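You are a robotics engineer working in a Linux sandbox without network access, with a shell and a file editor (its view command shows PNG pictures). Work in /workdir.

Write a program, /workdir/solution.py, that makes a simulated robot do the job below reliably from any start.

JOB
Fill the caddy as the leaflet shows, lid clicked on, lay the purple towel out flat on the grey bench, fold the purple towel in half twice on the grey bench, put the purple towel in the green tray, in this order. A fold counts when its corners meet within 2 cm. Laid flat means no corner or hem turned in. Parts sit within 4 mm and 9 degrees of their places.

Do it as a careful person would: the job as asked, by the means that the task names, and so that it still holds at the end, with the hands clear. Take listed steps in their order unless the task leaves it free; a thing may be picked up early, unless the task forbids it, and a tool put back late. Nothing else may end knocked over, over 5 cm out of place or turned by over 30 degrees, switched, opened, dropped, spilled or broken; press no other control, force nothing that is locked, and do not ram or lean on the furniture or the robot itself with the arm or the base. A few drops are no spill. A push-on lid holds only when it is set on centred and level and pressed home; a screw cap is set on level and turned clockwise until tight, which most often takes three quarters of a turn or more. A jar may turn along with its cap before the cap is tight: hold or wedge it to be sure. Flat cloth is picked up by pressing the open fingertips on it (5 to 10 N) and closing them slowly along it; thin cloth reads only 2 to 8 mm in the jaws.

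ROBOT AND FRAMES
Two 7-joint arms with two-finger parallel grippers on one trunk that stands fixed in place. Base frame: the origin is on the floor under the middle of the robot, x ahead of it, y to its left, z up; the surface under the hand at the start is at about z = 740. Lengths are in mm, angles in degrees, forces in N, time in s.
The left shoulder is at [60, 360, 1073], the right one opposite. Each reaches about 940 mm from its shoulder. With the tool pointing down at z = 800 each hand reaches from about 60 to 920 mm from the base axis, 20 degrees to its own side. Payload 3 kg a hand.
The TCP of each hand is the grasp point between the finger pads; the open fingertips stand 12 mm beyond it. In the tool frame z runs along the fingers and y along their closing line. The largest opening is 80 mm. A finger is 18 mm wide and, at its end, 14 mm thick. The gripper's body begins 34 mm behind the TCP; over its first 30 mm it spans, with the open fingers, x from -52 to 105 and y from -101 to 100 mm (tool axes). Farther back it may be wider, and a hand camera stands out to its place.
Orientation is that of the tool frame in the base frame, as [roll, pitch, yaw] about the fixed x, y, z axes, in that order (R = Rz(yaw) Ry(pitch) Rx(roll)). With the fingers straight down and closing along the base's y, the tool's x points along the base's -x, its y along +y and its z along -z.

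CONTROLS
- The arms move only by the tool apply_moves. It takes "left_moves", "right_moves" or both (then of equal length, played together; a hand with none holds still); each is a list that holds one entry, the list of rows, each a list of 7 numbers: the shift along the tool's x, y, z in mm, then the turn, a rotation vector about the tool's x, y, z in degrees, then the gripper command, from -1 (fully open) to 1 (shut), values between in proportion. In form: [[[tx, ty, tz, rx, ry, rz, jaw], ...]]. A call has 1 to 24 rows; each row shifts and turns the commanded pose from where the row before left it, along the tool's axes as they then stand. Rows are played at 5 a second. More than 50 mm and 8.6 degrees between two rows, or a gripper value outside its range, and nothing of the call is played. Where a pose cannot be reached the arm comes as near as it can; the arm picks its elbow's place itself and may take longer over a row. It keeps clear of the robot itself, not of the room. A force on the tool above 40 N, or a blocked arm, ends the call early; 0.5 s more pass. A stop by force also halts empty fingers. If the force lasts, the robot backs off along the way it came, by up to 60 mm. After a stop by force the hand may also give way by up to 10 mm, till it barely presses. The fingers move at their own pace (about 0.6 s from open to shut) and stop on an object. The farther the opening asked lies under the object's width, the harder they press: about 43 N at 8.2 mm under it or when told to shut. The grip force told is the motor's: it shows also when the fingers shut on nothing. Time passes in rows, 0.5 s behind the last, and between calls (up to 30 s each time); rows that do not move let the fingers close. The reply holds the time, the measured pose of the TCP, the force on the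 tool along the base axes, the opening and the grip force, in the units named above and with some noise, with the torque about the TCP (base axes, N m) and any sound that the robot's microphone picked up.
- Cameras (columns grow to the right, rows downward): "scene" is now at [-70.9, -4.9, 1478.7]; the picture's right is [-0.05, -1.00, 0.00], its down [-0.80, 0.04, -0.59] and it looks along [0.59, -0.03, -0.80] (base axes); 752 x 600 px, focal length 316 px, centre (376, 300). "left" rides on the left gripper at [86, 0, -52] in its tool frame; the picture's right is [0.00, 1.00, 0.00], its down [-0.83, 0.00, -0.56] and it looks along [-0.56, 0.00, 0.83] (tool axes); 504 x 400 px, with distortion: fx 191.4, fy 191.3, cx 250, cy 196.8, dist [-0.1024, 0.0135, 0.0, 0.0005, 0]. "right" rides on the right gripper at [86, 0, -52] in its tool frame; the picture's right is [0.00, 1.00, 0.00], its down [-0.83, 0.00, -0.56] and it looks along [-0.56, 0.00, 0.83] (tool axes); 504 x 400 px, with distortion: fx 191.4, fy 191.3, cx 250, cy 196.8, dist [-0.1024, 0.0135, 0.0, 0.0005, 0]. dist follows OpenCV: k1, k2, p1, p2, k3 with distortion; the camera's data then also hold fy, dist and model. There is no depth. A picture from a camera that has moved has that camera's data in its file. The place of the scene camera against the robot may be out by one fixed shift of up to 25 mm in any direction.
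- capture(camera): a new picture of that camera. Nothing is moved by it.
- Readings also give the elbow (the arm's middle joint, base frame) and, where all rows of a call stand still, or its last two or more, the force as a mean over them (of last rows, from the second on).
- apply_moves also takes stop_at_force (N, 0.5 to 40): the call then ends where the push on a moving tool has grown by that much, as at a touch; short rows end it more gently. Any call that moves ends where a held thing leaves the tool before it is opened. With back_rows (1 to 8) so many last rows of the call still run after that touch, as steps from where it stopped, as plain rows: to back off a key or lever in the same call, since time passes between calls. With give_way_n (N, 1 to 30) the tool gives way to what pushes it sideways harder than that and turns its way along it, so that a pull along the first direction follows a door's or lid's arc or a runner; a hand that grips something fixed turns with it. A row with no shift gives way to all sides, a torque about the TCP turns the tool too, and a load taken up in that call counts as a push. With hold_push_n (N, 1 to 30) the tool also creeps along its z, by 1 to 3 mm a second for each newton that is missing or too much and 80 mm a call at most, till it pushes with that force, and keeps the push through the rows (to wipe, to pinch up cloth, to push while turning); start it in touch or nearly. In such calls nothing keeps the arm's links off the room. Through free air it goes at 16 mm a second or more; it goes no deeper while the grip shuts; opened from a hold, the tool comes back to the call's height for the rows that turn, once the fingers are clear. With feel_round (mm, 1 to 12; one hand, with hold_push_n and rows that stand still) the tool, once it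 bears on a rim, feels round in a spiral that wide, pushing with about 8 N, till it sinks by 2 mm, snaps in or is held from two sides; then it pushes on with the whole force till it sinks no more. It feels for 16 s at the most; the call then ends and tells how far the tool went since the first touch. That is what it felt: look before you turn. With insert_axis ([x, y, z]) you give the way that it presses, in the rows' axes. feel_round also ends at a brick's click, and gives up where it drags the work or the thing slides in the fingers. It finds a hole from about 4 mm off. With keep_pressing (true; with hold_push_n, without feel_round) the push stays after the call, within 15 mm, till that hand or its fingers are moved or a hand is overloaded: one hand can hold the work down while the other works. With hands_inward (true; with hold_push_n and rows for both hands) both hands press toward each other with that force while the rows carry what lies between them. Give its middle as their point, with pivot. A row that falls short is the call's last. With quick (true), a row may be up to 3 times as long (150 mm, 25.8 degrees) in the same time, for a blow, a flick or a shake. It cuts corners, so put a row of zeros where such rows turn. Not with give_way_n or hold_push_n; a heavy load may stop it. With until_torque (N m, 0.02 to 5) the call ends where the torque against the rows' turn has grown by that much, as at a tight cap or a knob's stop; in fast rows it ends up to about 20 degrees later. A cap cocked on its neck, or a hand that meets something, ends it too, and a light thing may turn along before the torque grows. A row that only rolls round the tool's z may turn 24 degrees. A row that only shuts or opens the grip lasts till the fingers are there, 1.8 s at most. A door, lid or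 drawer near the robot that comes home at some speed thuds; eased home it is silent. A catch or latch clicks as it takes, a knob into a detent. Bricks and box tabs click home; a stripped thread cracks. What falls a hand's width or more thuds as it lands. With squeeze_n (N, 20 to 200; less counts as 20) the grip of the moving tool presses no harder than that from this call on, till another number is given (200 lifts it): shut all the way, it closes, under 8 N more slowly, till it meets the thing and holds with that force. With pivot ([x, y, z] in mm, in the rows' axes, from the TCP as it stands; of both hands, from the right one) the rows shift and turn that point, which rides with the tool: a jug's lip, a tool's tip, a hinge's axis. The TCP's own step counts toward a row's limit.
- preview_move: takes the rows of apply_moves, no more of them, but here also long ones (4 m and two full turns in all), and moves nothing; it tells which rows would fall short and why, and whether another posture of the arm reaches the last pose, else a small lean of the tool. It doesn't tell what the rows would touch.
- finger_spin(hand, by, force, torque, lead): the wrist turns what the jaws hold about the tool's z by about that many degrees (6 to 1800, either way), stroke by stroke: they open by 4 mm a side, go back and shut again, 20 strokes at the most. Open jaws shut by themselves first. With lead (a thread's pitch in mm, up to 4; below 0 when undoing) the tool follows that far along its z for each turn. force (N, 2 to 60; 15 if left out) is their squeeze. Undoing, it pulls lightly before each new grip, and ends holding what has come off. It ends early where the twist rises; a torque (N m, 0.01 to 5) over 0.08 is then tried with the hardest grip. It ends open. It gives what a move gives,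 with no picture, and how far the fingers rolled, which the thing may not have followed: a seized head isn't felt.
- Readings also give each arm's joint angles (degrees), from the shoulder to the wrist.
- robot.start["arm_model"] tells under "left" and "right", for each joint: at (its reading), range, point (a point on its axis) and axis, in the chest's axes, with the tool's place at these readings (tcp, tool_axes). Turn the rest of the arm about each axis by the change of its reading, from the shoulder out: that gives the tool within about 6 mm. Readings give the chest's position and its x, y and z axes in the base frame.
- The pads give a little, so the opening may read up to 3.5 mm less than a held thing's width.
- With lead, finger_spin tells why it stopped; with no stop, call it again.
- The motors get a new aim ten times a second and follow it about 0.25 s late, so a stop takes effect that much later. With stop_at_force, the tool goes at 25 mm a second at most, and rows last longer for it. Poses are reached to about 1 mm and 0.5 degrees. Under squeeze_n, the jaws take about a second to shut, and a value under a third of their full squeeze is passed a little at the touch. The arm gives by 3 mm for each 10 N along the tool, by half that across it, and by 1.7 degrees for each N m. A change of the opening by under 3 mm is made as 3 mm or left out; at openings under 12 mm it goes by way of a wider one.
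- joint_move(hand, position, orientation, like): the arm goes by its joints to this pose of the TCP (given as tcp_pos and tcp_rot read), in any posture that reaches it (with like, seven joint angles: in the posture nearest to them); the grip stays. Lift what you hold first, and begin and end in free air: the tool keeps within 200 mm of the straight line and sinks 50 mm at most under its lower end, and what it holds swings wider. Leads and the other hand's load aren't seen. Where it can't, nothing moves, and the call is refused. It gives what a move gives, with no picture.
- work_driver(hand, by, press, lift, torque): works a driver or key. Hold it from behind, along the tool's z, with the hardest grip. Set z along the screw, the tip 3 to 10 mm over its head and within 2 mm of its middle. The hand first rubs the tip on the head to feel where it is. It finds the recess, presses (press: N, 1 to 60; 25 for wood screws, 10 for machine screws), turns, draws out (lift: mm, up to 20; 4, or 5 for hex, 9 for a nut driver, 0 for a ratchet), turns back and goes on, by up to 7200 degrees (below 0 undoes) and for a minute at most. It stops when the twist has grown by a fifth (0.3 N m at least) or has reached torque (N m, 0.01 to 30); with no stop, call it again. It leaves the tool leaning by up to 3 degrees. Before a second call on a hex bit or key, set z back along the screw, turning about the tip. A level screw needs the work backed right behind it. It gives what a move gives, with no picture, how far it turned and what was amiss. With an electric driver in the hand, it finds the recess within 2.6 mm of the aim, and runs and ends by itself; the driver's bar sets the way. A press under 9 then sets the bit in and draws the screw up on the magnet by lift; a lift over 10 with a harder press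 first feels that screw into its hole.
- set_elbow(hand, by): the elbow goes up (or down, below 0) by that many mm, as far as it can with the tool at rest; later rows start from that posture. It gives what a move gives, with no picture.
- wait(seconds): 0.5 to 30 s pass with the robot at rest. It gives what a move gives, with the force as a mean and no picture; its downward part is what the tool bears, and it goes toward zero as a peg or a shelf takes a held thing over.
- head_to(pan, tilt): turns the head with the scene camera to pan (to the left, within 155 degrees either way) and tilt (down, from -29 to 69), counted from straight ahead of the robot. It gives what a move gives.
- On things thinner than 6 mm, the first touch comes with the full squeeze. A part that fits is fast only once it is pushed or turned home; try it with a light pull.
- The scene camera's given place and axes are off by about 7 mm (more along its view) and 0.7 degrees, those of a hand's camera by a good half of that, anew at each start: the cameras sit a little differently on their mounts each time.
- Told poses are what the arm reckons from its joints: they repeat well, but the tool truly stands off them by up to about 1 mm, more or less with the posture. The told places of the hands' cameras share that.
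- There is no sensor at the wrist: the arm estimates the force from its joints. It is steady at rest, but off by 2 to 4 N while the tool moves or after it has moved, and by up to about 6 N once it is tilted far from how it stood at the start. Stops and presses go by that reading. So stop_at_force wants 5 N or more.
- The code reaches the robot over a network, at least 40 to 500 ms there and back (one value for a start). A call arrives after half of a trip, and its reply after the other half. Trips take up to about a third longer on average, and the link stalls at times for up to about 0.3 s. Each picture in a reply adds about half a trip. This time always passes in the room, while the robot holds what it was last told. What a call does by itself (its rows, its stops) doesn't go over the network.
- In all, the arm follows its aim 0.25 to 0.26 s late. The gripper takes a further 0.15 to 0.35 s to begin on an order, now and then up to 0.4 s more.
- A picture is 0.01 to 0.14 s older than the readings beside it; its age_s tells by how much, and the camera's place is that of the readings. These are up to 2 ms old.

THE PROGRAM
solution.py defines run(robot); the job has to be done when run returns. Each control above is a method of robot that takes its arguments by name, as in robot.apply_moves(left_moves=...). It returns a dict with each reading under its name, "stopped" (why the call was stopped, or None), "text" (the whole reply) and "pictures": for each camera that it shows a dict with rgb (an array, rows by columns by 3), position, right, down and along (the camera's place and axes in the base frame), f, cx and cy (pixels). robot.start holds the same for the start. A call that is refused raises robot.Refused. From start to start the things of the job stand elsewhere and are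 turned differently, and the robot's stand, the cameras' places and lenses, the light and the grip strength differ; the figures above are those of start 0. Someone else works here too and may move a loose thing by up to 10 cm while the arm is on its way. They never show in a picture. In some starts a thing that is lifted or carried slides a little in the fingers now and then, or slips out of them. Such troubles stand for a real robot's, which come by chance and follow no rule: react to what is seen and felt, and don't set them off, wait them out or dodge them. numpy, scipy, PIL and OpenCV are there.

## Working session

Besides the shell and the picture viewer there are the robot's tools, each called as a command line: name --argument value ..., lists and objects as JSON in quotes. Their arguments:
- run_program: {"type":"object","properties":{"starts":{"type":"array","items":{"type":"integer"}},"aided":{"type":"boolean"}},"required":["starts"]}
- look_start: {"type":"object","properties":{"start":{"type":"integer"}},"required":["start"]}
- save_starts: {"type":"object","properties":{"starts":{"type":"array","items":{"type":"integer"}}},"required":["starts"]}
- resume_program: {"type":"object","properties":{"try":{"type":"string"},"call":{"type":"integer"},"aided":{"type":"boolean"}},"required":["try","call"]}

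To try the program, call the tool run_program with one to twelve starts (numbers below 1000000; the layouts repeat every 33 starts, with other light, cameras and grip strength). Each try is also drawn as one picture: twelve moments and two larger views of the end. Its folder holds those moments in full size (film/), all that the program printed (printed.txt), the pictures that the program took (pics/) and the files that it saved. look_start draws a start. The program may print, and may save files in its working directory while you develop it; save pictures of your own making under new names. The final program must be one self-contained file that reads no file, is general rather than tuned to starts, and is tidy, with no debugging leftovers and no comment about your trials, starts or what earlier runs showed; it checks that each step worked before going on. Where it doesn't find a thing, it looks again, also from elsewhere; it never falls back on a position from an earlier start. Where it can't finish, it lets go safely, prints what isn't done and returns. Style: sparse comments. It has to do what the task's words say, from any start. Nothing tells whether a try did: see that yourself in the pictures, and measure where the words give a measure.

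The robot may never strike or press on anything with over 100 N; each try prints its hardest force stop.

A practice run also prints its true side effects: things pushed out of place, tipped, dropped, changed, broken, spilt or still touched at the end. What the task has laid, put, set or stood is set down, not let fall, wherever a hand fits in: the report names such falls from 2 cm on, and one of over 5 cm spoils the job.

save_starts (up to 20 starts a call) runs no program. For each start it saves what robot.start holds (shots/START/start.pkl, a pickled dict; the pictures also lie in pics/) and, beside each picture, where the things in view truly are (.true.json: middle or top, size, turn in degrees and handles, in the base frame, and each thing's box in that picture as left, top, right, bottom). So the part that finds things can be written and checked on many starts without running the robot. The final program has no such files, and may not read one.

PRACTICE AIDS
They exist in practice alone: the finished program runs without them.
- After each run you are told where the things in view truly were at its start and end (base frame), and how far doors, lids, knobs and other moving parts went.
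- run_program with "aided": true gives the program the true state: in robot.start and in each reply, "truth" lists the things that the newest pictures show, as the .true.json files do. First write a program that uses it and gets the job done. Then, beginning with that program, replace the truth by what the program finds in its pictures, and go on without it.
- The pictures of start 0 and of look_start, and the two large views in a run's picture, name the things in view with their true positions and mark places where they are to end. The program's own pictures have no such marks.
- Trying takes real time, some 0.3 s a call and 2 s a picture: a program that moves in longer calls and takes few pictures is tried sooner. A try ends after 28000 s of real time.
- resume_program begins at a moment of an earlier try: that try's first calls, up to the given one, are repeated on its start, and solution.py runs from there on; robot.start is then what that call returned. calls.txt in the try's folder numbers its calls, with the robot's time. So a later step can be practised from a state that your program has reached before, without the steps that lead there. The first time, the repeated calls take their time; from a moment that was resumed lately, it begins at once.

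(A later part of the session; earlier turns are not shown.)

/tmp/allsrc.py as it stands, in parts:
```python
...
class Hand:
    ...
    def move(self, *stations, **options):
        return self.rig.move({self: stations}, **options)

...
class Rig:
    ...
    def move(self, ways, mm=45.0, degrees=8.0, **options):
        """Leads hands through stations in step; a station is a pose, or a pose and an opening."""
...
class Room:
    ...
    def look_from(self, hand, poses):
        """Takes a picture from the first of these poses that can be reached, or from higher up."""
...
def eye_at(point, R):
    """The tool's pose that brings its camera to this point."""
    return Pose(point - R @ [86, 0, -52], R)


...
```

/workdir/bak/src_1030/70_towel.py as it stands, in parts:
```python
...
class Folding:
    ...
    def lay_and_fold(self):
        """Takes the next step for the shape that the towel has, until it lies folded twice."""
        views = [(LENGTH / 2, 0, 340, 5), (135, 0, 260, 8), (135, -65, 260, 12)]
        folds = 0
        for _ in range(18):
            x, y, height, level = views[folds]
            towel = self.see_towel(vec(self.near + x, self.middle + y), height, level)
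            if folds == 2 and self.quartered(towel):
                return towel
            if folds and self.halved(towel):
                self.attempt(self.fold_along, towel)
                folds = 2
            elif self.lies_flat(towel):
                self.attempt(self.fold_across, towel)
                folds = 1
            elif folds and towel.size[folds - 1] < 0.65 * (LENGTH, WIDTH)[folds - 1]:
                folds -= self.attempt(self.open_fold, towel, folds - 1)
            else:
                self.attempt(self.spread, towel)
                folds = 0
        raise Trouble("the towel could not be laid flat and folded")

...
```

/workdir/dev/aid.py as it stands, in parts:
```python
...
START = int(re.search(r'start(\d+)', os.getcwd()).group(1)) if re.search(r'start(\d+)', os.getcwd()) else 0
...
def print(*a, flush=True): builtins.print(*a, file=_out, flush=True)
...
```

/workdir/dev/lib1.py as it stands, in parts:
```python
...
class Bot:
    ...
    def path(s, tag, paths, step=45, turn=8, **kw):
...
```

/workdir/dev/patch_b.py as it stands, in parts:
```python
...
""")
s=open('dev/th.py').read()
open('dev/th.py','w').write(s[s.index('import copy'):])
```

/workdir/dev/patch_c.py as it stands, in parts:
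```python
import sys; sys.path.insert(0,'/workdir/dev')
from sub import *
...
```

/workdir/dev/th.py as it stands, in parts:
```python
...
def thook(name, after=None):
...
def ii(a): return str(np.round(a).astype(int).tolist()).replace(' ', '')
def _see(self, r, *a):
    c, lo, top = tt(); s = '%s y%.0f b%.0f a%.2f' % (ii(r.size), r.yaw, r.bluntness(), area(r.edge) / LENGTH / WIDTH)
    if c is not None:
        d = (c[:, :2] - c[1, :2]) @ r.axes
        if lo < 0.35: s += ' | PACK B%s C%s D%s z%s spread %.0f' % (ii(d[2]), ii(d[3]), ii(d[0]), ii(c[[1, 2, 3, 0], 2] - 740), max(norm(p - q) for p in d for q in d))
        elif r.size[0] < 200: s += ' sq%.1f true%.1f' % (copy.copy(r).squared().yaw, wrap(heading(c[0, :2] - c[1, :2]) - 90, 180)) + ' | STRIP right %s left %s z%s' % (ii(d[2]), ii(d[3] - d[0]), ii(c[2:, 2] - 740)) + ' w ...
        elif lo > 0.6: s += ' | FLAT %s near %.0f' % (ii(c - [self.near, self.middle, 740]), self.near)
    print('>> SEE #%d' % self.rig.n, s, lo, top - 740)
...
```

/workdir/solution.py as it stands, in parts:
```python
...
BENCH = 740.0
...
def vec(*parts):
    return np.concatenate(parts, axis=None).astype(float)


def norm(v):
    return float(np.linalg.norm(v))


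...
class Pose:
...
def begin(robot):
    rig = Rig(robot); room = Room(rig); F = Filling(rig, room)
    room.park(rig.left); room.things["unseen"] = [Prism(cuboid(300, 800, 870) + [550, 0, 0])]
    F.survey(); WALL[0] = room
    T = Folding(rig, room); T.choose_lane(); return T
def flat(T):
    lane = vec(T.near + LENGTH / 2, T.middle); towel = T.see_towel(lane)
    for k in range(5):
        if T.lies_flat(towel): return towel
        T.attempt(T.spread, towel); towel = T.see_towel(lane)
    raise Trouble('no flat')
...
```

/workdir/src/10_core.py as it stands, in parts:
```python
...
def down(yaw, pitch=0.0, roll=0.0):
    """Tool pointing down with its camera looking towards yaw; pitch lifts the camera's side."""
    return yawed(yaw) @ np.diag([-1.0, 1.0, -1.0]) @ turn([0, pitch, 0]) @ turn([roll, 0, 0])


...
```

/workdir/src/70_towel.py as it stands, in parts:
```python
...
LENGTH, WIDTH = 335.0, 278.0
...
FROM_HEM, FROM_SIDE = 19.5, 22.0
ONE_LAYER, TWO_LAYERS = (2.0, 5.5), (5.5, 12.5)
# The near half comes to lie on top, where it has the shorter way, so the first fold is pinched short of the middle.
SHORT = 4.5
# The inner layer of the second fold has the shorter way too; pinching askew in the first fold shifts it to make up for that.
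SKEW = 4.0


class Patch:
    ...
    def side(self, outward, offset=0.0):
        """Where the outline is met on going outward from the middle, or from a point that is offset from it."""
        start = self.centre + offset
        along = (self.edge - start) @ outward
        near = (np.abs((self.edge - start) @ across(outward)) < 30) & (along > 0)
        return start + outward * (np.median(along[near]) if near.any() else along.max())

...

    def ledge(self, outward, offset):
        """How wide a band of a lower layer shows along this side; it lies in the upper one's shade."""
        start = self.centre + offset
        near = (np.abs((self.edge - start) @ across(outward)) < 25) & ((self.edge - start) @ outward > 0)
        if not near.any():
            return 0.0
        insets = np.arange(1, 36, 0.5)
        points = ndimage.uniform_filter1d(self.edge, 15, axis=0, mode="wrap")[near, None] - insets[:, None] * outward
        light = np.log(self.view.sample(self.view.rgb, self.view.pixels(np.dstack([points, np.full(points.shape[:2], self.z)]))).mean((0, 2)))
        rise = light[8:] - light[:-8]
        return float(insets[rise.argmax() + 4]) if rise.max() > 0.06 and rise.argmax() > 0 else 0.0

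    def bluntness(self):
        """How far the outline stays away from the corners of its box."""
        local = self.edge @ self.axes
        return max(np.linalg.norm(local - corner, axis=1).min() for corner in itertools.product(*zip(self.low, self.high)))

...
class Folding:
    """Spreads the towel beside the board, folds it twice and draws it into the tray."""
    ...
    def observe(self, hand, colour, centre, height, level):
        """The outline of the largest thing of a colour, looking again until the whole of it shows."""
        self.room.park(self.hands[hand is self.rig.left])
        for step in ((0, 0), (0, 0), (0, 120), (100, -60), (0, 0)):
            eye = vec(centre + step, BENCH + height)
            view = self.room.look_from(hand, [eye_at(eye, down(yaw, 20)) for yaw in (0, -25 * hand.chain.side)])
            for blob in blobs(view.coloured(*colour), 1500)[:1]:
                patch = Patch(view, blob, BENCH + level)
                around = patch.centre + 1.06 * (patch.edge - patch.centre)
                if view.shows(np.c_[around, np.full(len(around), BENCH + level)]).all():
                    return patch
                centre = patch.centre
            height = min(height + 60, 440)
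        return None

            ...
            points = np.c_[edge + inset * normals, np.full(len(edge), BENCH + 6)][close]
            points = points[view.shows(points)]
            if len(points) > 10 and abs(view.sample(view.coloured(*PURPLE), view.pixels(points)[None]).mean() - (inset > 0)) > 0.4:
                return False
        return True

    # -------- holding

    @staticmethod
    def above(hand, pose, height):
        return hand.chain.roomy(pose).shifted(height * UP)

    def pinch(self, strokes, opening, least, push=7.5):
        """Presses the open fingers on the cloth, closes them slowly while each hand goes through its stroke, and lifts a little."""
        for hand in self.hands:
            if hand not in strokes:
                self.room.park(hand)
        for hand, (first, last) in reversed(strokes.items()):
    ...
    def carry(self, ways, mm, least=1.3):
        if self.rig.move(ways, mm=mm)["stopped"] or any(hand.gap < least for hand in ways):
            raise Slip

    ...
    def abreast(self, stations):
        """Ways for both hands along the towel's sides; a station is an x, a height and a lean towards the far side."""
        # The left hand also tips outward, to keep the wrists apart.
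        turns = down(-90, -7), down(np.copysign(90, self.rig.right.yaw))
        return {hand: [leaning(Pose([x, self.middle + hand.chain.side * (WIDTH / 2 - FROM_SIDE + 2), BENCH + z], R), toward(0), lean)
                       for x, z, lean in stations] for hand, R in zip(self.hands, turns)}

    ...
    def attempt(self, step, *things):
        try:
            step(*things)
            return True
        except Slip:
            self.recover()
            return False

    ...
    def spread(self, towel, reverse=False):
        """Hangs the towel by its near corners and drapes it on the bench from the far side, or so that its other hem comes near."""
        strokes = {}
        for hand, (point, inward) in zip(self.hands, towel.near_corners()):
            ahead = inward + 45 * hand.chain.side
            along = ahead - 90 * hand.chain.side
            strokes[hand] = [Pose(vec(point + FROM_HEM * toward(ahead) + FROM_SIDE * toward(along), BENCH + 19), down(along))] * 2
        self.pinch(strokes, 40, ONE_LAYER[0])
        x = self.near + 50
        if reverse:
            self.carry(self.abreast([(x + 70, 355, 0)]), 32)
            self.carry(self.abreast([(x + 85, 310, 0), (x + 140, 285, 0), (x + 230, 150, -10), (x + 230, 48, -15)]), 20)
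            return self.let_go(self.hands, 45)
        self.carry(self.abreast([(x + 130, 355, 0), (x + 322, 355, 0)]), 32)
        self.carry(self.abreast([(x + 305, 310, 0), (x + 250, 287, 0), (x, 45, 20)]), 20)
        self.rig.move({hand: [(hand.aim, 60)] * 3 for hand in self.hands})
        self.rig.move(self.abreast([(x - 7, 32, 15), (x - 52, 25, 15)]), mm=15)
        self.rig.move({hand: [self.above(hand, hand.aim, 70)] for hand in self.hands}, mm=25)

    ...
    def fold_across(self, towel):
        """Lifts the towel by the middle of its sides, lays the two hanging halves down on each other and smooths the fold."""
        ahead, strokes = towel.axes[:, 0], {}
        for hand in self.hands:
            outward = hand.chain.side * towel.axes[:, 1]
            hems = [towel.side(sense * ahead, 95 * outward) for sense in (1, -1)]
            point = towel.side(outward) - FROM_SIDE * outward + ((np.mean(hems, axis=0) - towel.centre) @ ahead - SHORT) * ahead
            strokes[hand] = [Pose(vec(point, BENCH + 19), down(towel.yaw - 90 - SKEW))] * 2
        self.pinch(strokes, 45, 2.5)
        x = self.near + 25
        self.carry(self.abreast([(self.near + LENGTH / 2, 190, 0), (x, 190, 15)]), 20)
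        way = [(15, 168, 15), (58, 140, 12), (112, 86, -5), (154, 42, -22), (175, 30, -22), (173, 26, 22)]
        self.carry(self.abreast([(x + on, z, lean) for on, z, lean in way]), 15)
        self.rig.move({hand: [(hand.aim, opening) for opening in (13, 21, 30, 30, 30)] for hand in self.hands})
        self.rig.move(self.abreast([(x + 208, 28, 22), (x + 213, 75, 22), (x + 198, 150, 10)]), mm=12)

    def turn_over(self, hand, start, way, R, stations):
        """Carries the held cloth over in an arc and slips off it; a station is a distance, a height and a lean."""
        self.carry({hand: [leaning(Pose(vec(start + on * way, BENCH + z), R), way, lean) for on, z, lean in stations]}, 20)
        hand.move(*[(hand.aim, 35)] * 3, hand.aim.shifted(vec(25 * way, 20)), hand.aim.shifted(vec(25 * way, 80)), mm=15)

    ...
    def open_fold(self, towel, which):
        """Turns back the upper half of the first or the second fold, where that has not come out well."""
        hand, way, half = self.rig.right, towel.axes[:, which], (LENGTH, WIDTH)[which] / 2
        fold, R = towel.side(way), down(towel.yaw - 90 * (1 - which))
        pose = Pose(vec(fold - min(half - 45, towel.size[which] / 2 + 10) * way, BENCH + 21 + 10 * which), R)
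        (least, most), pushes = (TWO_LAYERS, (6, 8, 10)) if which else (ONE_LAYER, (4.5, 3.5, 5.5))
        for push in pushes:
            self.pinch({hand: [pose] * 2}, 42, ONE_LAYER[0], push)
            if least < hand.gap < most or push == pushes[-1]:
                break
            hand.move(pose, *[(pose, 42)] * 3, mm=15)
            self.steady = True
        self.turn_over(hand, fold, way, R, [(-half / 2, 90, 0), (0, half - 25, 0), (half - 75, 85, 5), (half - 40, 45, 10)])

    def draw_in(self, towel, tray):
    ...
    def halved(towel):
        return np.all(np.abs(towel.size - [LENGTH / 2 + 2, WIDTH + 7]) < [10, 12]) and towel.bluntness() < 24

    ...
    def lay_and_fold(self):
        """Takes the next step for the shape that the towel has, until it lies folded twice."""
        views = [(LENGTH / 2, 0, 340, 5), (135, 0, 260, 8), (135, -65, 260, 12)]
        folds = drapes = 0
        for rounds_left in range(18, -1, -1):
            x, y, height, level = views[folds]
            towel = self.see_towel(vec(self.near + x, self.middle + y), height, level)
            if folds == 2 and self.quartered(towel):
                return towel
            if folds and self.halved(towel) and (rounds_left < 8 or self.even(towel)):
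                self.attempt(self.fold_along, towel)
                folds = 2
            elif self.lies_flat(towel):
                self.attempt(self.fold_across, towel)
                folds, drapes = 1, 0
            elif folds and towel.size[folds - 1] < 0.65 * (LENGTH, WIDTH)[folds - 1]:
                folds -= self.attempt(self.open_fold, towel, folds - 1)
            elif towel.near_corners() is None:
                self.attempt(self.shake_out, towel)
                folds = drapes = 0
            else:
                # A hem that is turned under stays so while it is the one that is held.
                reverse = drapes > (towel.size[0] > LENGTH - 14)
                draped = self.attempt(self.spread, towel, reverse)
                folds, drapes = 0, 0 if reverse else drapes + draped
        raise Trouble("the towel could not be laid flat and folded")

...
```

```bash
cd /workdir; grep -B8 -A3 "FAIL open_fold" runs/090_start332/out.txt | cut -c1-240; echo; sed -n '/SEE #139/,/SEE #155/p' runs/090_start343/out.txt | cut -c1-250 | tail -22; ls runs/090_start350/pics | tail -30 | tr '\n' ' '; cat dev/sv.py
```

```text
#66 open_fold pinch apply {'hold_push_n': 4.5} t=146.2  | r p[428.8, 38.0, 760.2] f[2, 1, 4] gap 7.0 gf 3 q[92, 44, -40, 122, 53, 34, 98] e-94 real 467
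     live [[353,180,743],[370,-93,743],[376,-92,749],[368,168,749]] 764.0
#67 open_fold pinch apply  t=148.7  | r p[428.6, 37.2, 787.5] f[2, 0, -1] gap 4.4 gf 23 q[94, 40, -44, 124, 50, 35, 100] e-108 real 478
     live [[353,179,743],[370,-93,743],[375,-81,750],[364,158,749]] 787.0
GAPS open_fold pinch [4.4]
#68 open_fold apply  t=152.7 STOP | r p[633.5, 50.9, 805.2] f[0, 0, 0] gap 4.4 gf 23 q[63, 60, -40, 78, 43, 64, 100] e-112 real 492
   ! stopped in row 17 (right hand): the force on the tool passed its limit at 40 N (the readings are from after the stop)
     live [[391,183,743],[401,-93,744],[585,-50,748],[535,129,748]] 805.0
>> FAIL open_fold Slip() [30.3, 4.4]
#69 recover apply  t=154.0  | l p[430.2, 429.8, 1080.6] f[0, -1, 1] gap 44.4 gf 0 q[-10, -31, 0, 148, 0, 63, -11] e345 real 497
     live [[391,183,743],[401,-93,744],[585,-50,748],[535,129,748]] 804.0
#70 recover apply  t=154.8  | l p[430.2, 429.9, 1040.4] f[-1, -1, 1] gap 44.4 gf 0 q[-10, -28, -1, 152, 0, 56, -11] e347 real 501

     live [[595,169,743],[590,-110,743],[297,-102,743],[279,168,743]] 761.0
#146 spread pinch apply  t=320.3  | l p[289.1, 156.1, 758.0] f[1, 0, 0] gap 40.0 gf 0 q[38, 17, -7, 165, -44, -3, -19] e263 | r p[293.1, -89.3, 758.7] f[1, 0, 2] gap 40.0 gf 0 q[45, 18, 1, 160, -10, 2, -36] e-233 real 878
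     live [[595,169,743],[590,-110,743],[296,-102,743],[279,168,743]] 758.0
#147 spread pinch apply {'hold_push_n': 7.5} t=328.7 STOP | l p[290.8, 154.8, 756.7] f[0, 1, 2] gap 17.0 gf 2 q[40, 18, -10, 165, -45, -4, -18] e259 | r p[292.7, -88.9, 756.8] f[1, -1, 3] gap 17.0 gf 5 q[47, 19, 0, 160, -10, 1, -35] e-229 real 910
   ! stopped in row 10 (right hand): the held thing left the tool
     live [[585,168,743],[580,-110,743],[299,-101,744],[284,169,743]] 760.0
#148 spread pinch apply {'hold_push_n': 7.5} t=337.6  | l p[289.7, 155.8, 756.0] f[2, 1, 6] gap 5.5 gf 28 q[40, 18, -9, 165, -45, -4, -18] e259 | r p[294.6, -87.7, 757.8] f[0, 0, 7] gap 6.8 gf 33 q[46, 19, 0, 160, -10, 1, -35] e-230 real 948
     live [[578,172,743],[579,-106,743],[296,-100,746],[289,175,748]] 762.0
#149 spread pinch apply  t=338.9  | l p[289.4, 156.0, 787.9] f[0, -1, -1] gap 5.5 gf 28 q[18, 8, 14, 169, -34, 4, -28] e302 | r p[293.9, -88.6, 787.5] f[0, 1, 1] gap 6.8 gf 32 q[43, 12, 4, 162, -9, 6, -36] e-258 real 955
     live [[570,176,743],[576,-102,743],[296,-101,776],[289,175,780]] 794.0
GAPS spread pinch [5.5, 6.8]
#150 spread apply  t=342.0  | l p[414.0, 153.3, 1095.6] f[-1, 0, -2] gap 5.4 gf 28 q[6, -29, 20, 143, 18, 63, -75] e340 | r p[412.6, -87.4, 1095.7] f[0, 0, 1] gap 6.8 gf 32 q[33, -19, 4, 135, 1, 64, -54] e-368 real 972
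     live [[422,171,796],[429,-104,796],[413,-100,1084],[412,172,1086]] 1101.0
#151 spread apply  t=347.1  | l p[572.9, 151.9, 788.1] f[0, 0, -1] gap 5.4 gf 28 q[15, 30, 4, 134, -14, 0, -59] e294 | r p[572.0, -86.8, 788.8] f[0, 0, 2] gap 5.8 gf 28 q[36, 32, -8, 127, -19, 8, -42] e-233 real 999
     live [[452,169,743],[450,-107,743],[576,-100,778],[573,169,778]] 794.0
#152 spread apply  t=349.5  | l p[573.2, 152.5, 857.6] f[1, 0, -2] gap 45.4 gf 0 q[9, 19, 11, 137, -11, 8, -61] e315 | r p[572.4, -87.4, 857.7] f[0, 1, 0] gap 44.8 gf 0 q[35, 22, -8, 130, -16, 16, -46] e-258 real 1008
     live [[452,169,743],[450,-107,743],[576,-105,749],[550,164,749]] 764.0
#153 see_towel apply  t=352.6  | l p[430.5, 430.9, 1039.5] f[2, 2, -1] gap 45.4 gf 0 q[-11, -28, 0, 152, 0, 56, -11] e345 real 1012
     live [[452,169,743],[450,-107,743],[576,-105,749],[550,164,749]] 764.0
#154 see_towel apply  t=355.8  | r p[522.6, 31.8, 1001.7] f[0, -1, 1] gap 44.8 gf 0 q[44, 23, -9, 95, 15, 79, 30] e-230 real 1017
     live [[452,169,743],[450,-107,743],[576,-105,749],[550,164,749]] 764.0
>> SEE #155 [207,286] y-0 b8 a0.61 | FLAT [[158,136,3],[156,-140,3],[282,-138,9],[256,131,9]] near 294 0.62 24.0
189_right.json 189_right.png 192_right.json 192_right.png 195_right.json 195_right.png 206_right.json 206_right.png 212_left.json 212_left.png 213_right.json 213_right.png 225_right.json 225_right.png 232_left.json 232_left.png 233_right.json 233_right.png 244_right.json 244_right.png 247_right.json 247_right.png 255_right.json 255_right.png 258_left.json 258_left.png 262_left.json 262_left.png 271_left.json 271_left.png from off import *
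import itertools
ims=[]
for p in sys.argv[1].split(','):
  for d in sorted(glob.glob('/workdir/runs/%s*'%p)):
    try: V=load(d)
    except Exception: continue
    for v in V:
        t=v.truth.get('purple towel')
        if v.tag=='see_towel' and t and float(sys.argv[2])<t['lies_open']<float(sys.argv[3]) and v.cam=='right':
            c=np.array(t['own_corners']); m=np.array(t['centre'][:2]); W=int(sys.argv[4]) if len(sys.argv)>4 else 165
            g=np.stack(np.meshgrid(np.arange(W,-W,-.7),np.arange(110,-110,-.7)),-1)[...,::-1]+m
            im=v.sample(v.rgb,v.pixels(np.dstack([g,np.full(g.shape[:2],748.)])))[...,::-1]
            im=np.clip(im*200/np.percentile(im[100:200,150:300],95),0,255).astype(np.uint8).copy()
            for q,n in zip(c[[1,2,3,0]],'ABCD'):
                u=(int((W-(q[1]-m[1]))/.7),int((110-(q[0]-m[0]))/.7)); cv2.circle(im,u,2,(0,0,255),-1); cv2.putText(im,n,u,0,.4,(0,0,255))
            cv2.putText(im,d[14:],(5,12),0,.45,(0,0,255)); ims.append(im)
tile(ims,3)
```

```bash
cd /workdir; cp -r src bak/src_1215; cat dev/sub.py; cat > dev/patch_d.py <<'EOF'
import sys; sys.path.insert(0, '/workdir/dev')
import re
p = '/workdir/src/70_towel.py'; s = open(p).read()
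def sub(a, b):
    global s
    assert s.count(a) == 1, (s.count(a), a); s = s.replace(a, b)
def cut(a, b):
    global s
    i = s.index(a); j = s.index(b, i); s = s[:i] + s[j:]
sub('''# The near half comes to lie on top, where it has the shorter way, so the first fold is pinched short of the middle.
SHORT = 4.5
# The inner layer of the second fold has the shorter way too; pinching askew in the first fold shifts it to make up for that.
SKEW = 4.0
''', '''# The inner layer of the second fold has the shorter way; pinching askew in the first fold shifts it to make up for that.
SKEW = 16.0
''')
cut('    def ledge(self', '    def bluntness(self')
cut('''    @staticmethod
    def even(towel)''', '''    @staticmethod
    def quartered''')
sub('if folds and self.halved(towel) and (rounds_left < 8 or self.even(towel)):', 'if folds and self.halved(towel):')
sub('for rounds_left in range(18, -1, -1):', 'for _ in range(18):')
sub('((np.mean(hems, axis=0) - towel.centre) @ ahead - SHORT) * ahead', '((np.mean(hems, axis=0) - towel.centre) @ ahead) * ahead')
sub('''        way = [(15, 168, 15), (58, 140, 12), (112, 86, -5), (154, 42, -22), (175, 30, -22), (173, 26, 22)]''',
    '''        way = [(15, 168, 15), (60, 140, 15), (150, 50, 22), (170, 25, 22), (192, 24, 22)]''')
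sub('self.rig.move(self.abreast([(x + 208, 28, 22), (x + 213, 75, 22), (x + 198, 150, 10)]), mm=12)', 'self.rig.move(self.abreast([(x + 220, 28, 22), (x + 225, 75, 22), (x + 210, 150, 10)]), mm=12)')
sub('lays the two hanging halves down on each other and smooths the fold.', 'lays the two hanging halves down on each other, draws them taut and smooths the fold.')
sub('views = [(LENGTH / 2, 0, 340, 5), (135, 0, 260, 8), (135, -65, 260, 12)]', 'views = [(LENGTH / 2, 0, 340, 5), (150, 0, 260, 8), (150, -65, 260, 12)]')
sub('''            view = self.room.look_from(hand, [eye_at(eye, down(yaw, 20)) for yaw in (0, -25 * hand.chain.side)])
''', '''            try:
                view = self.room.look_from(hand, [eye_at(eye, down(yaw, tilt)) for tilt in (20, 45) for yaw in (0, -25 * hand.chain.side)])
            except Trouble:
                continue
''')
sub('''            self.carry(self.abreast([(x + 70, 355, 0)]), 32)
            self.carry(self.abreast([(x + 85, 310, 0), (x + 140, 285, 0), (x + 230, 150, -10), (x + 230, 48, -15)]), 20)
''', '''            self.carry(self.abreast([(x + 40, 200, 0), (x - 5, 355, 0)]), 32)
            self.carry(self.abreast([(x + 10, 310, 0), (x + 65, 287, 0), (x + 230, 135, -10), (x + 230, 48, -15)]), 20)
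''')
sub('''            if least < hand.gap < most or push == pushes[-1]:
                break
            hand.move(pose, *[(pose, 42)] * 3, mm=15)
            self.steady = True
        self.turn_over(hand, fold, way, R, [(-half / 2, 90, 0), (0, half - 25, 0), (half - 75, 85, 5), (half - 40, 45, 10)])
''', '''            if least < hand.gap < most:
                end = (30, half - 40)[which]
                return self.turn_over(hand, fold, way, R, [(-half / 2, 90, 0), (0, half - 25, 0), (0.65 * end, 85, 5), (end, 45, 10)])
            hand.move(pose, *[(pose, 42)] * 3, mm=15)
            self.steady = True
        raise Slip
''')
open(p, 'w').write(s)
EOF
python3 dev/patch_d.py; grep -n "def down" -A8 src/10_core.py; cat mk.sh; cat dev/vars.py dev/cap.py dev/f2.py | head -80
```

```text
def sub(path, old, new, n=1):
    s = open(path).read()
    assert s.count(old) == n, (path, s.count(old), old[:70])
    open(path, 'w').write(s.replace(old, new))
def between(path, a, b, new):
    s = open(path).read()
    i = s.index(a); j = s.index(b, i) if b else len(s)
    open(path, 'w').write(s[:i] + new + s[j:])
75:def down(yaw, pitch=0.0, roll=0.0):
76-    """Tool pointing down with its camera looking towards yaw; pitch lifts the camera's side."""
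77-    return yawed(yaw) @ np.diag([-1.0, 1.0, -1.0]) @ turn([0, pitch, 0]) @ turn([roll, 0, 0])
78-
79-
80-class Pose:
81-    def __init__(self, p, R=None):
82-        self.p = np.array(p, float)
83-        self.R = np.eye(3) if R is None else np.array(R, float)
#!/bin/bash
cd /workdir; fs=""; for f in "$@"; do fs="$fs dev/$f.py"; done; cat src/*.py dev/aid.py $fs dev/guard.py > solution.py; python3 dev/names.py solution.py && echo built; ls runs | tail -1
R0 = 87
VARS = [dict(), dict(push=14, o=60)]
class Cap(Exception): pass
_c3 = Rig.call
def _capped(self, control, **kw):
    if self.state['t'] > CAP: raise Cap('time cap')
    return _c3(self, control, **kw)
Rig.call = _capped
CAP = 860
_frun = Filling.run
def frun(self):
    try: _frun(self)
    finally:
        self.room.look_from(self.hand, [eye_at(self.caddy.pose([-40, 0, 240]), down(0, 20))])
        c = last_truth('wooden caddy'); C = Pose([*c['centre'][:2], 748], yawed(c['yaw'] + 90)); s = []
        for p in self.parts.values():
            t = last_truth(NAMES[p.name])
            s.append('%s %s' % (p.name, t and '%s t%.0f%s' % (ii(C.inv()(t['centre']) - p.seat - p.middle), t['tilt'], ' y%.0f' % wrap(t['yaw'] - c['yaw'], 360 / len(p.turns)) if p.period else '')))
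        print('>> END t=%.0f' % self.hand.rig.state['t'], '; '.join(s))
        WALL[0] = self.room
Filling.run = frun
_ledge = Patch.ledge
def ledge(self, *a):
    r = _ledge(self, *a); print('LEDGE', r); return r
Patch.ledge = ledge
```

```bash
cd /workdir; cat src/10_core.py src/20_rig.py
```

```text
"""Fills the manicure caddy, then spreads, folds and puts away the purple towel. Lengths in mm, angles in degrees."""
import functools
import itertools

import cv2
import numpy as np
from scipy import ndimage
from scipy.spatial import ConvexHull
from scipy.spatial.transform import Rotation

BENCH = 740.0
UP = np.array([0.0, 0.0, 1.0])
TIP = 12.0


class Trouble(Exception):
    """A step cannot be finished."""


class Slip(Exception):
    """What was to be held is not in the fingers."""


def say(*words):
    print(*words, flush=True)


# ---------------------------------------------------------------- geometry

def vec(*parts):
    return np.concatenate(parts, axis=None).astype(float)


def norm(v):
    return float(np.linalg.norm(v))


def unit(v):
    v = np.asarray(v, float)
    return v / max(norm(v), 1e-9)


def across(v):
    return np.array([-v[1], v[0]])


def heading(v):
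    return float(np.degrees(np.arctan2(v[1], v[0])))


def toward(angle):
    return np.array([np.cos(np.radians(angle)), np.sin(np.radians(angle))])


def wrap(angle, period=360.0):
    return (angle + period / 2) % period - period / 2


def turn(rotvec):
    return cv2.Rodrigues(np.radians(np.asarray(rotvec, float)))[0]


def turn_of(R):
    sine = np.array([R[2, 1] - R[1, 2], R[0, 2] - R[2, 0], R[1, 0] - R[0, 1]]) / 2
    cosine = (np.trace(R) - 1) / 2
    if cosine < -0.9:
        return Rotation.from_matrix(R).as_rotvec(degrees=True)
    return np.degrees(np.arctan2(norm(sine), cosine)) * unit(sine)


def yawed(angle):
    return turn([0, 0, angle])


def down(yaw, pitch=0.0, roll=0.0):
    """Tool pointing down with its camera looking towards yaw; pitch lifts the camera's side."""
    return yawed(yaw) @ np.diag([-1.0, 1.0, -1.0]) @ turn([0, pitch, 0]) @ turn([roll, 0, 0])


class Pose:
    def __init__(self, p, R=None):
        self.p = np.array(p, float)
        self.R = np.eye(3) if R is None else np.array(R, float)

    def __mul__(self, other):
        return Pose(self.p + self.R @ other.p, self.R @ other.R)

    def __call__(self, points):
        return np.asarray(points, float) @ self.R.T + self.p

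    def inv(self):
        return Pose(-self.R.T @ self.p, self.R.T)

    def shifted(self, by):
        return Pose(self.p + by, self.R)

    def at_height(self, z):
        return Pose(vec(self.p[:2], z), self.R)

    def nudged(self, step):
        return Pose(self.p + step[:3], turn(step[3:]) @ self.R)

    def offset_to(self, other):
        return vec(other.p - self.p, turn_of(other.R @ self.R.T))

    def steps_to(self, other, n):
        whole = self.offset_to(other)
        return [self.nudged(whole * (i + 1) / n) for i in range(n)]

    def count_to(self, other, mm, degrees):
        whole = self.offset_to(other)
        return int(max(1, np.ceil(norm(whole[:3]) / mm), np.ceil(norm(whole[3:]) / degrees)))

    @property
    def tilt(self):
        return float(np.degrees(np.arccos(np.clip(self.R[2, 2], -1, 1))))


def ring(radius, z, count=32):
    angles = np.arange(count) * 2 * np.pi / count
    return np.c_[radius * np.cos(angles), radius * np.sin(angles), np.full(count, z)]


def lathe(*profile):
    return np.vstack([ring(radius, z) for z, radius in profile])


def cuboid(half_x, half_y, *levels):
    return np.array([[x, y, z] for z in levels for x, y in ((half_x, half_y), (-half_x, half_y), (-half_x, -half_y), (half_x, -half_y))], float)


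def lattice(*spans, step=7.0):
    axes = [np.linspace(low, high, int(np.ceil(abs(high - low) / step)) + 1) for low, high in spans]
    return np.stack(np.meshgrid(*axes), -1).reshape(-1, len(spans))


def hull_order(points):
    return cv2.convexHull(np.ascontiguousarray(points[:, :2], np.float32), returnPoints=False)[:, 0]


# ---------------------------------------------------------------- arms

class Chain:
    """Kinematics of one arm, for choosing postures and foreseeing where its elbow goes."""

    def __init__(self, model, chest):
        self.zero = np.array(model["at"], float)
        self.limits = np.array(model["range"], float)
        self.points = np.array(model["point"], float) + chest
        self.axes = np.array([unit(a) for a in model["axis"]])
        self.tool = Pose(np.array(model["tcp"]) + chest, Rotation.from_matrix(np.array(model["tool_axes"]).T).as_matrix())
        self.shoulder = self.points[0]
        self.side = np.sign(self.shoulder[1])

    def forward(self, q):
        R, t = np.eye(3), np.zeros(3)
        points, axes = np.empty((7, 3)), np.empty((7, 3))
        for i in range(7):
            points[i], axes[i] = R @ self.points[i] + t, R @ self.axes[i]
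            step = turn(axes[i] * (q[i] - self.zero[i]))
            R, t = step @ R, step @ (t - points[i]) + points[i]
        return Pose(t, R) * self.tool, points, axes

    def converge(self, q, goal, inward=None, rounds=2):
        """Smallest joint change to a pose; with inward, the elbow also stands that far in from the arm's plane."""
        q = np.array(q, float)
        side = vec(-self.side * across(unit(goal.p[:2] - self.shoulder[:2])), 0)
        for _ in range(rounds):
            tool, points, axes = self.forward(q)
            error = tool.offset_to(goal)
            jacobian = np.vstack([np.radians(np.cross(axes, tool.p - points).T), axes.T])
            if inward is not None:
                row = np.radians(np.cross(axes, points[3] - points) @ side) * (np.arange(7) < 3)
                jacobian = np.vstack([jacobian, row])
                error = vec(error, inward - (points[3] - self.shoulder) @ side)
            if norm(error) < 0.05:
                break
            step = jacobian.T @ np.linalg.solve(jacobian @ jacobian.T + 1e-3 * np.eye(len(error)), error)
            q += step * min(1.0, 25 / np.abs(step).max())
        return q, norm(error)

    def posture(self, goal, inward):
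        reach = goal.p[:2] - self.shoulder[:2]
        bearing = heading(reach)
        facing = heading(np.cross(goal.R[:, 1], UP))
        lean = np.clip((norm(reach) - 450) / 5, -30, 50)
        swing = np.degrees(np.arcsin(min(inward / 330, 1)))
        sense = np.sign(self.axes[0, 2])
        roll = (-self.side * -1 * (facing - bearing) + 209) % 360 - 209
        first = np.degrees(np.arctan2(swing, lean)) if swing else 0.0
        seeds = [[sense * bearing, lean, 0, 130, 0, 45, roll]]
        if swing:
            fold = wrap(first, 180)
            seeds.insert(0, [sense * bearing + fold, np.hypot(lean, swing) * (1 if abs(first) <= 90 else -1), -fold, 130, 0, 45, roll])
        found = []
        for seed in seeds:
            q, error = self.converge(seed, goal, inward, 14)
            q[6] = (q[6] + 225) % 360 - 225
            if error < 0.5 and self.slack(q) > 0:
                found.append(q)
        return max(found, key=self.slack) if found else None

    def roomy(self, pose, reach=340):
        """The pose, moved out from the shoulder as far as the elbow's range needs."""
        away = pose.p[:2] - self.shoulder[:2]
        return pose.shifted(vec(unit(away) * max(0, reach - norm(away)), 0))

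    def slack(self, q):
        return float(np.minimum(q - self.limits[:, 0], self.limits[:, 1] - q).min())

    def follow(self, q, poses):
        """The postures passed through on straight moves to these poses; None where that fails."""
        here, passed = self.forward(q)[0], [np.array(q, float)]
        for pose in poses:
            for step in here.steps_to(pose, here.count_to(pose, 40, 15)):
                q, error = self.converge(q, step, rounds=3)
                if error > 3:
                    return None
                passed.append(q)
            here = pose
        return passed

    def outermost(self, q):
        """The least y that the arm's links take up."""
        _, points, axes = self.forward(q)
        elbow = points[3, 1] - 75 * abs(axes[3, 1]) - 60
        wrist = points[4, 1] - 70 * abs(axes[5, 1]) - 55
        return min(elbow, wrist, points[6, 1] - 60)


class Hand:
    def __init__(self, rig, name):
        self.rig, self.name = rig, name
        self.chain = rig.chains[name]
        self.aim = self.pose
        self.opening = 80.0 if self.gap > 78 else self.gap if self.grip < 5 else 0.0
        self.mount, self.casts = np.zeros(6), []
        self.load = np.empty((0, 3))

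    def reading(self, key):
        return np.array(self.rig.state[f"{self.name}_{key}"], float)

    @property
    def pose(self):
        return Pose(self.reading("tcp_pos"), Rotation.from_euler("xyz", self.reading("tcp_rot"), degrees=True).as_matrix())

    @property
    def yaw(self):
        return heading(np.cross(self.aim.R[:, 1], UP))

    @property
    def gap(self):
        return float(self.reading("finger_gap"))

    @property
    def grip(self):
        return float(self.reading("grasp_force"))

    @property
    def force(self):
        return self.reading("wrist_force")

    @property
    def joints(self):
        return self.reading("joint angles")

    def move(self, *stations, **options):
        return self.rig.move({self: stations}, **options)

    def lead(self, poses, mm):
        """Moves through those of the poses that differ from the one before."""
        poses = [after for before, after in zip([self.aim, *poses], poses) if norm(before.offset_to(after)) > 0.05]
        return self.move(*poses, mm=mm) if poses else {"stopped": None}

    def jaws(self, *openings, **options):
        return self.rig.move({self: [(self.aim, opening) for opening in openings]}, **options)

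    def settle(self, goal, within=0.6):
        """Works off what friction in the joints leaves of a move."""
        for _ in range(4):
            error = self.pose.offset_to(goal)
            if norm(error[:2]) < within and abs(error[2]) < 2 * within and norm(error[3:]) < within:
                break
            self.move(self.aim.nudged(0.6 * error))

    def look(self):
        return View(self.rig.call("capture", camera=self.name)["pictures"][self.name], self, self.pose, self.gap)

    def swing(self, goal, like):
        """Goes by the joints, in short legs: on a long one the arm may make a detour that does not heed the room."""
        postures = np.linspace(self.joints, like, int(np.abs(like - self.joints).max() // 75) + 2)[1:]
        for pose, q in zip([self.chain.forward(q)[0] for q in postures[:-1]] + [goal], postures):
            rotation = Rotation.from_matrix(pose.R).as_euler("xyz", degrees=True)
            try:
                reply = self.rig.call("joint_move", hand=self.name, position=pose.p.tolist(), orientation=rotation.tolist(), like=q.tolist())
            except self.rig.robot.Refused:
                return None
            self.aim = self.pose if reply["stopped"] else pose
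            if reply["stopped"]:
                break
        return reply


class Rig:
    def __init__(self, robot):
        self.robot, self.state = robot, robot.start
        chest = np.array(self.state["chest position"], float)
        self.chains = {name: Chain(self.state["arm_model"][name], chest) for name in ("left", "right")}
        self.left, self.right = Hand(self, "left"), Hand(self, "right")

    def call(self, control, **arguments):
        reply = getattr(self.robot, control)(**arguments)
        if "left_tcp_pos" in reply:
            self.state = reply
        return reply

    def move(self, ways, mm=45.0, degrees=8.0, **options):
        """Leads hands through stations in step; a station is a pose, or a pose and an opening."""
        plans = {hand: [(hand.aim, hand.opening)] for hand in ways}
        for stations in zip(*ways.values()):
            goals = [s if isinstance(s, tuple) else (s, plans[hand][-1][1]) for hand, s in zip(ways, stations)]
            count = max(plans[hand][-1][0].count_to(goal[0], mm, degrees) for hand, goal in zip(ways, goals))
            for plan, (pose, opening) in zip(plans.values(), goals):
                plan += zip(plan[-1][0].steps_to(pose, count), np.linspace(plan[-1][1], opening, count + 1)[1:])
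        heard = ""
        for first in range(0, len(plan) - 1, 24):
            rows = {}
            for hand, plan in plans.items():
                part = plan[first:first + 25]
                steps = [(before.inv() * after, opening) for (before, _), (after, opening) in zip(part, part[1:])]
                rows[f"{hand.name}_moves"] = [[vec(s.p, turn_of(s.R), np.clip(1 - opening / 40, -1, 1)).round(4).tolist() for s, opening in steps]]
                hand.aim, hand.opening = part[-1]
            reply = self.call("apply_moves", **rows, **options)
            heard += reply["text"]
            if "out of reach" in reply["text"]:
                reply = dict(reply, stopped="out of reach")
            for hand in ways:
                if reply["stopped"]:
                    hand.aim = hand.pose
                elif "hold_push_n" in options:
                    hand.aim = Pose(hand.pose([0, 0, 0.3 * options["hold_push_n"]]), hand.aim.R)
            if reply["stopped"]:
                break
        return dict(reply, text=heard)
```

```bash
cd /workdir; python3 - <<'EOF'
import sys; sys.path.insert(0,'dev')
from sub import *
sub('src/70_towel.py', '''            try:
                view = self.room.look_from(hand, [eye_at(eye, down(yaw, tilt)) for tilt in (20, 45) for yaw in (0, -25 * hand.chain.side)])
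''', '''            poses = [eye_at(eye - [back, 0, 0], down(yaw, tilt)) for back, tilt in ((0, 20), (150, 0)) for yaw in (0, -25 * hand.chain.side)]
            try:
                view = self.room.look_from(hand, poses)
''')
s=open('dev/th.py').read()
s=s.replace(""" + ' w%s ledges%s side%s' % (ii([norm(r.side(r.axes[:, 0], k * r.axes[:, 1]) - r.side(-r.axes[:, 0], k * r.axes[:, 1])) for k in (-95, 95)]), ii([r.ledge(-r.axes[:, 0], k * r.axes[:, 1]) for k in (-100, 100)]), ii([r.ledge(r.axes[:, 1], k * r.axes[:, 0]) for k in (-45, 0)]))""", """ + ' w%s' % ii([norm(r.side(r.axes[:, 0], k * r.axes[:, 1]) - r.side(-r.axes[:, 0], k * r.axes[:, 1])) for k in (-95, 95)])""")
open('dev/th.py','w').write(s)
s=open('dev/f2.py').read(); s=s[:s.index('_ledge = ')]; open('dev/f2.py','w').write(s)
EOF
cat > dev/x21.py <<'EOF'
def fold_across(self, towel):
    phi, end = self.var; print('>> VAR', self.var)
    ahead, strokes = towel.axes[:, 0], {}
    for hand in self.hands:
        outward = hand.chain.side * towel.axes[:, 1]
        hems = [towel.side(sense * ahead, 95 * outward) for sense in (1, -1)]
        point = towel.side(outward) - FROM_SIDE * outward + ((np.mean(hems, axis=0) - towel.centre) @ ahead) * ahead
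        strokes[hand] = [Pose(vec(point, BENCH + 19), down(towel.yaw - 90 - phi))] * 2
    self.pinch(strokes, 45, 2.5)
    x = self.near + 25; way = [(15, 168, 15), (60, 140, 15), (150, 50, 22), (170, 25, 22), (end, 24, 22)]
    self.carry(self.abreast([(self.near + LENGTH / 2, 190, 0), (x, 190, 15)]), 20)
    self.carry(self.abreast([(x + on, z, lean) for on, z, lean in way]), 15)
    self.rig.move({hand: [(hand.aim, opening) for opening in (13, 21, 30, 30, 30)] for hand in self.hands})
    self.rig.move(self.abreast([(x + end + 28, 28, 22), (x + end + 33, 75, 22), (x + end + 18, 150, 10)]), mm=12)
Folding.fold_across = fold_across
thook('fold_across')
STARTS = [364, 365, 368, 373, 376, 378, 380, 382, 383, 385, 387, 390]
def run(robot):
    T = begin(robot); k = STARTS.index(START); T.var = [(14, 192), (20, 192), (14, 214), (20, 214)][k % 4]
    if k in (1, 7):
        T.attempt(T.spread, flat(T), True)
    T.run()
EOF
python3 -c "print([s%33 for s in [364, 365, 368, 373, 376, 378, 380, 382, 383, 385, 387, 390]])"; sed -i 's/^CAP = .*/CAP = 400/' dev/cap.py; cat dev/cap.py; ./mk.sh vars th xc x21 cap; grep -n "^CAP" solution.py; grep -n "START" dev/aid.py dev/guard.py
```

```text
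[1, 2, 5, 10, 13, 15, 17, 19, 20, 22, 24, 27]
class Cap(Exception): pass
_c3 = Rig.call
def _capped(self, control, **kw):
    if self.state['t'] > CAP: raise Cap('time cap')
    return _c3(self, control, **kw)
Rig.call = _capped
CAP = 400
built
090_start352
1928:CAP = 400
dev/aid.py:43:START = int(re.search(r'start(\d+)', os.getcwd()).group(1)) if re.search(r'start(\d+)', os.getcwd()) else 0
```

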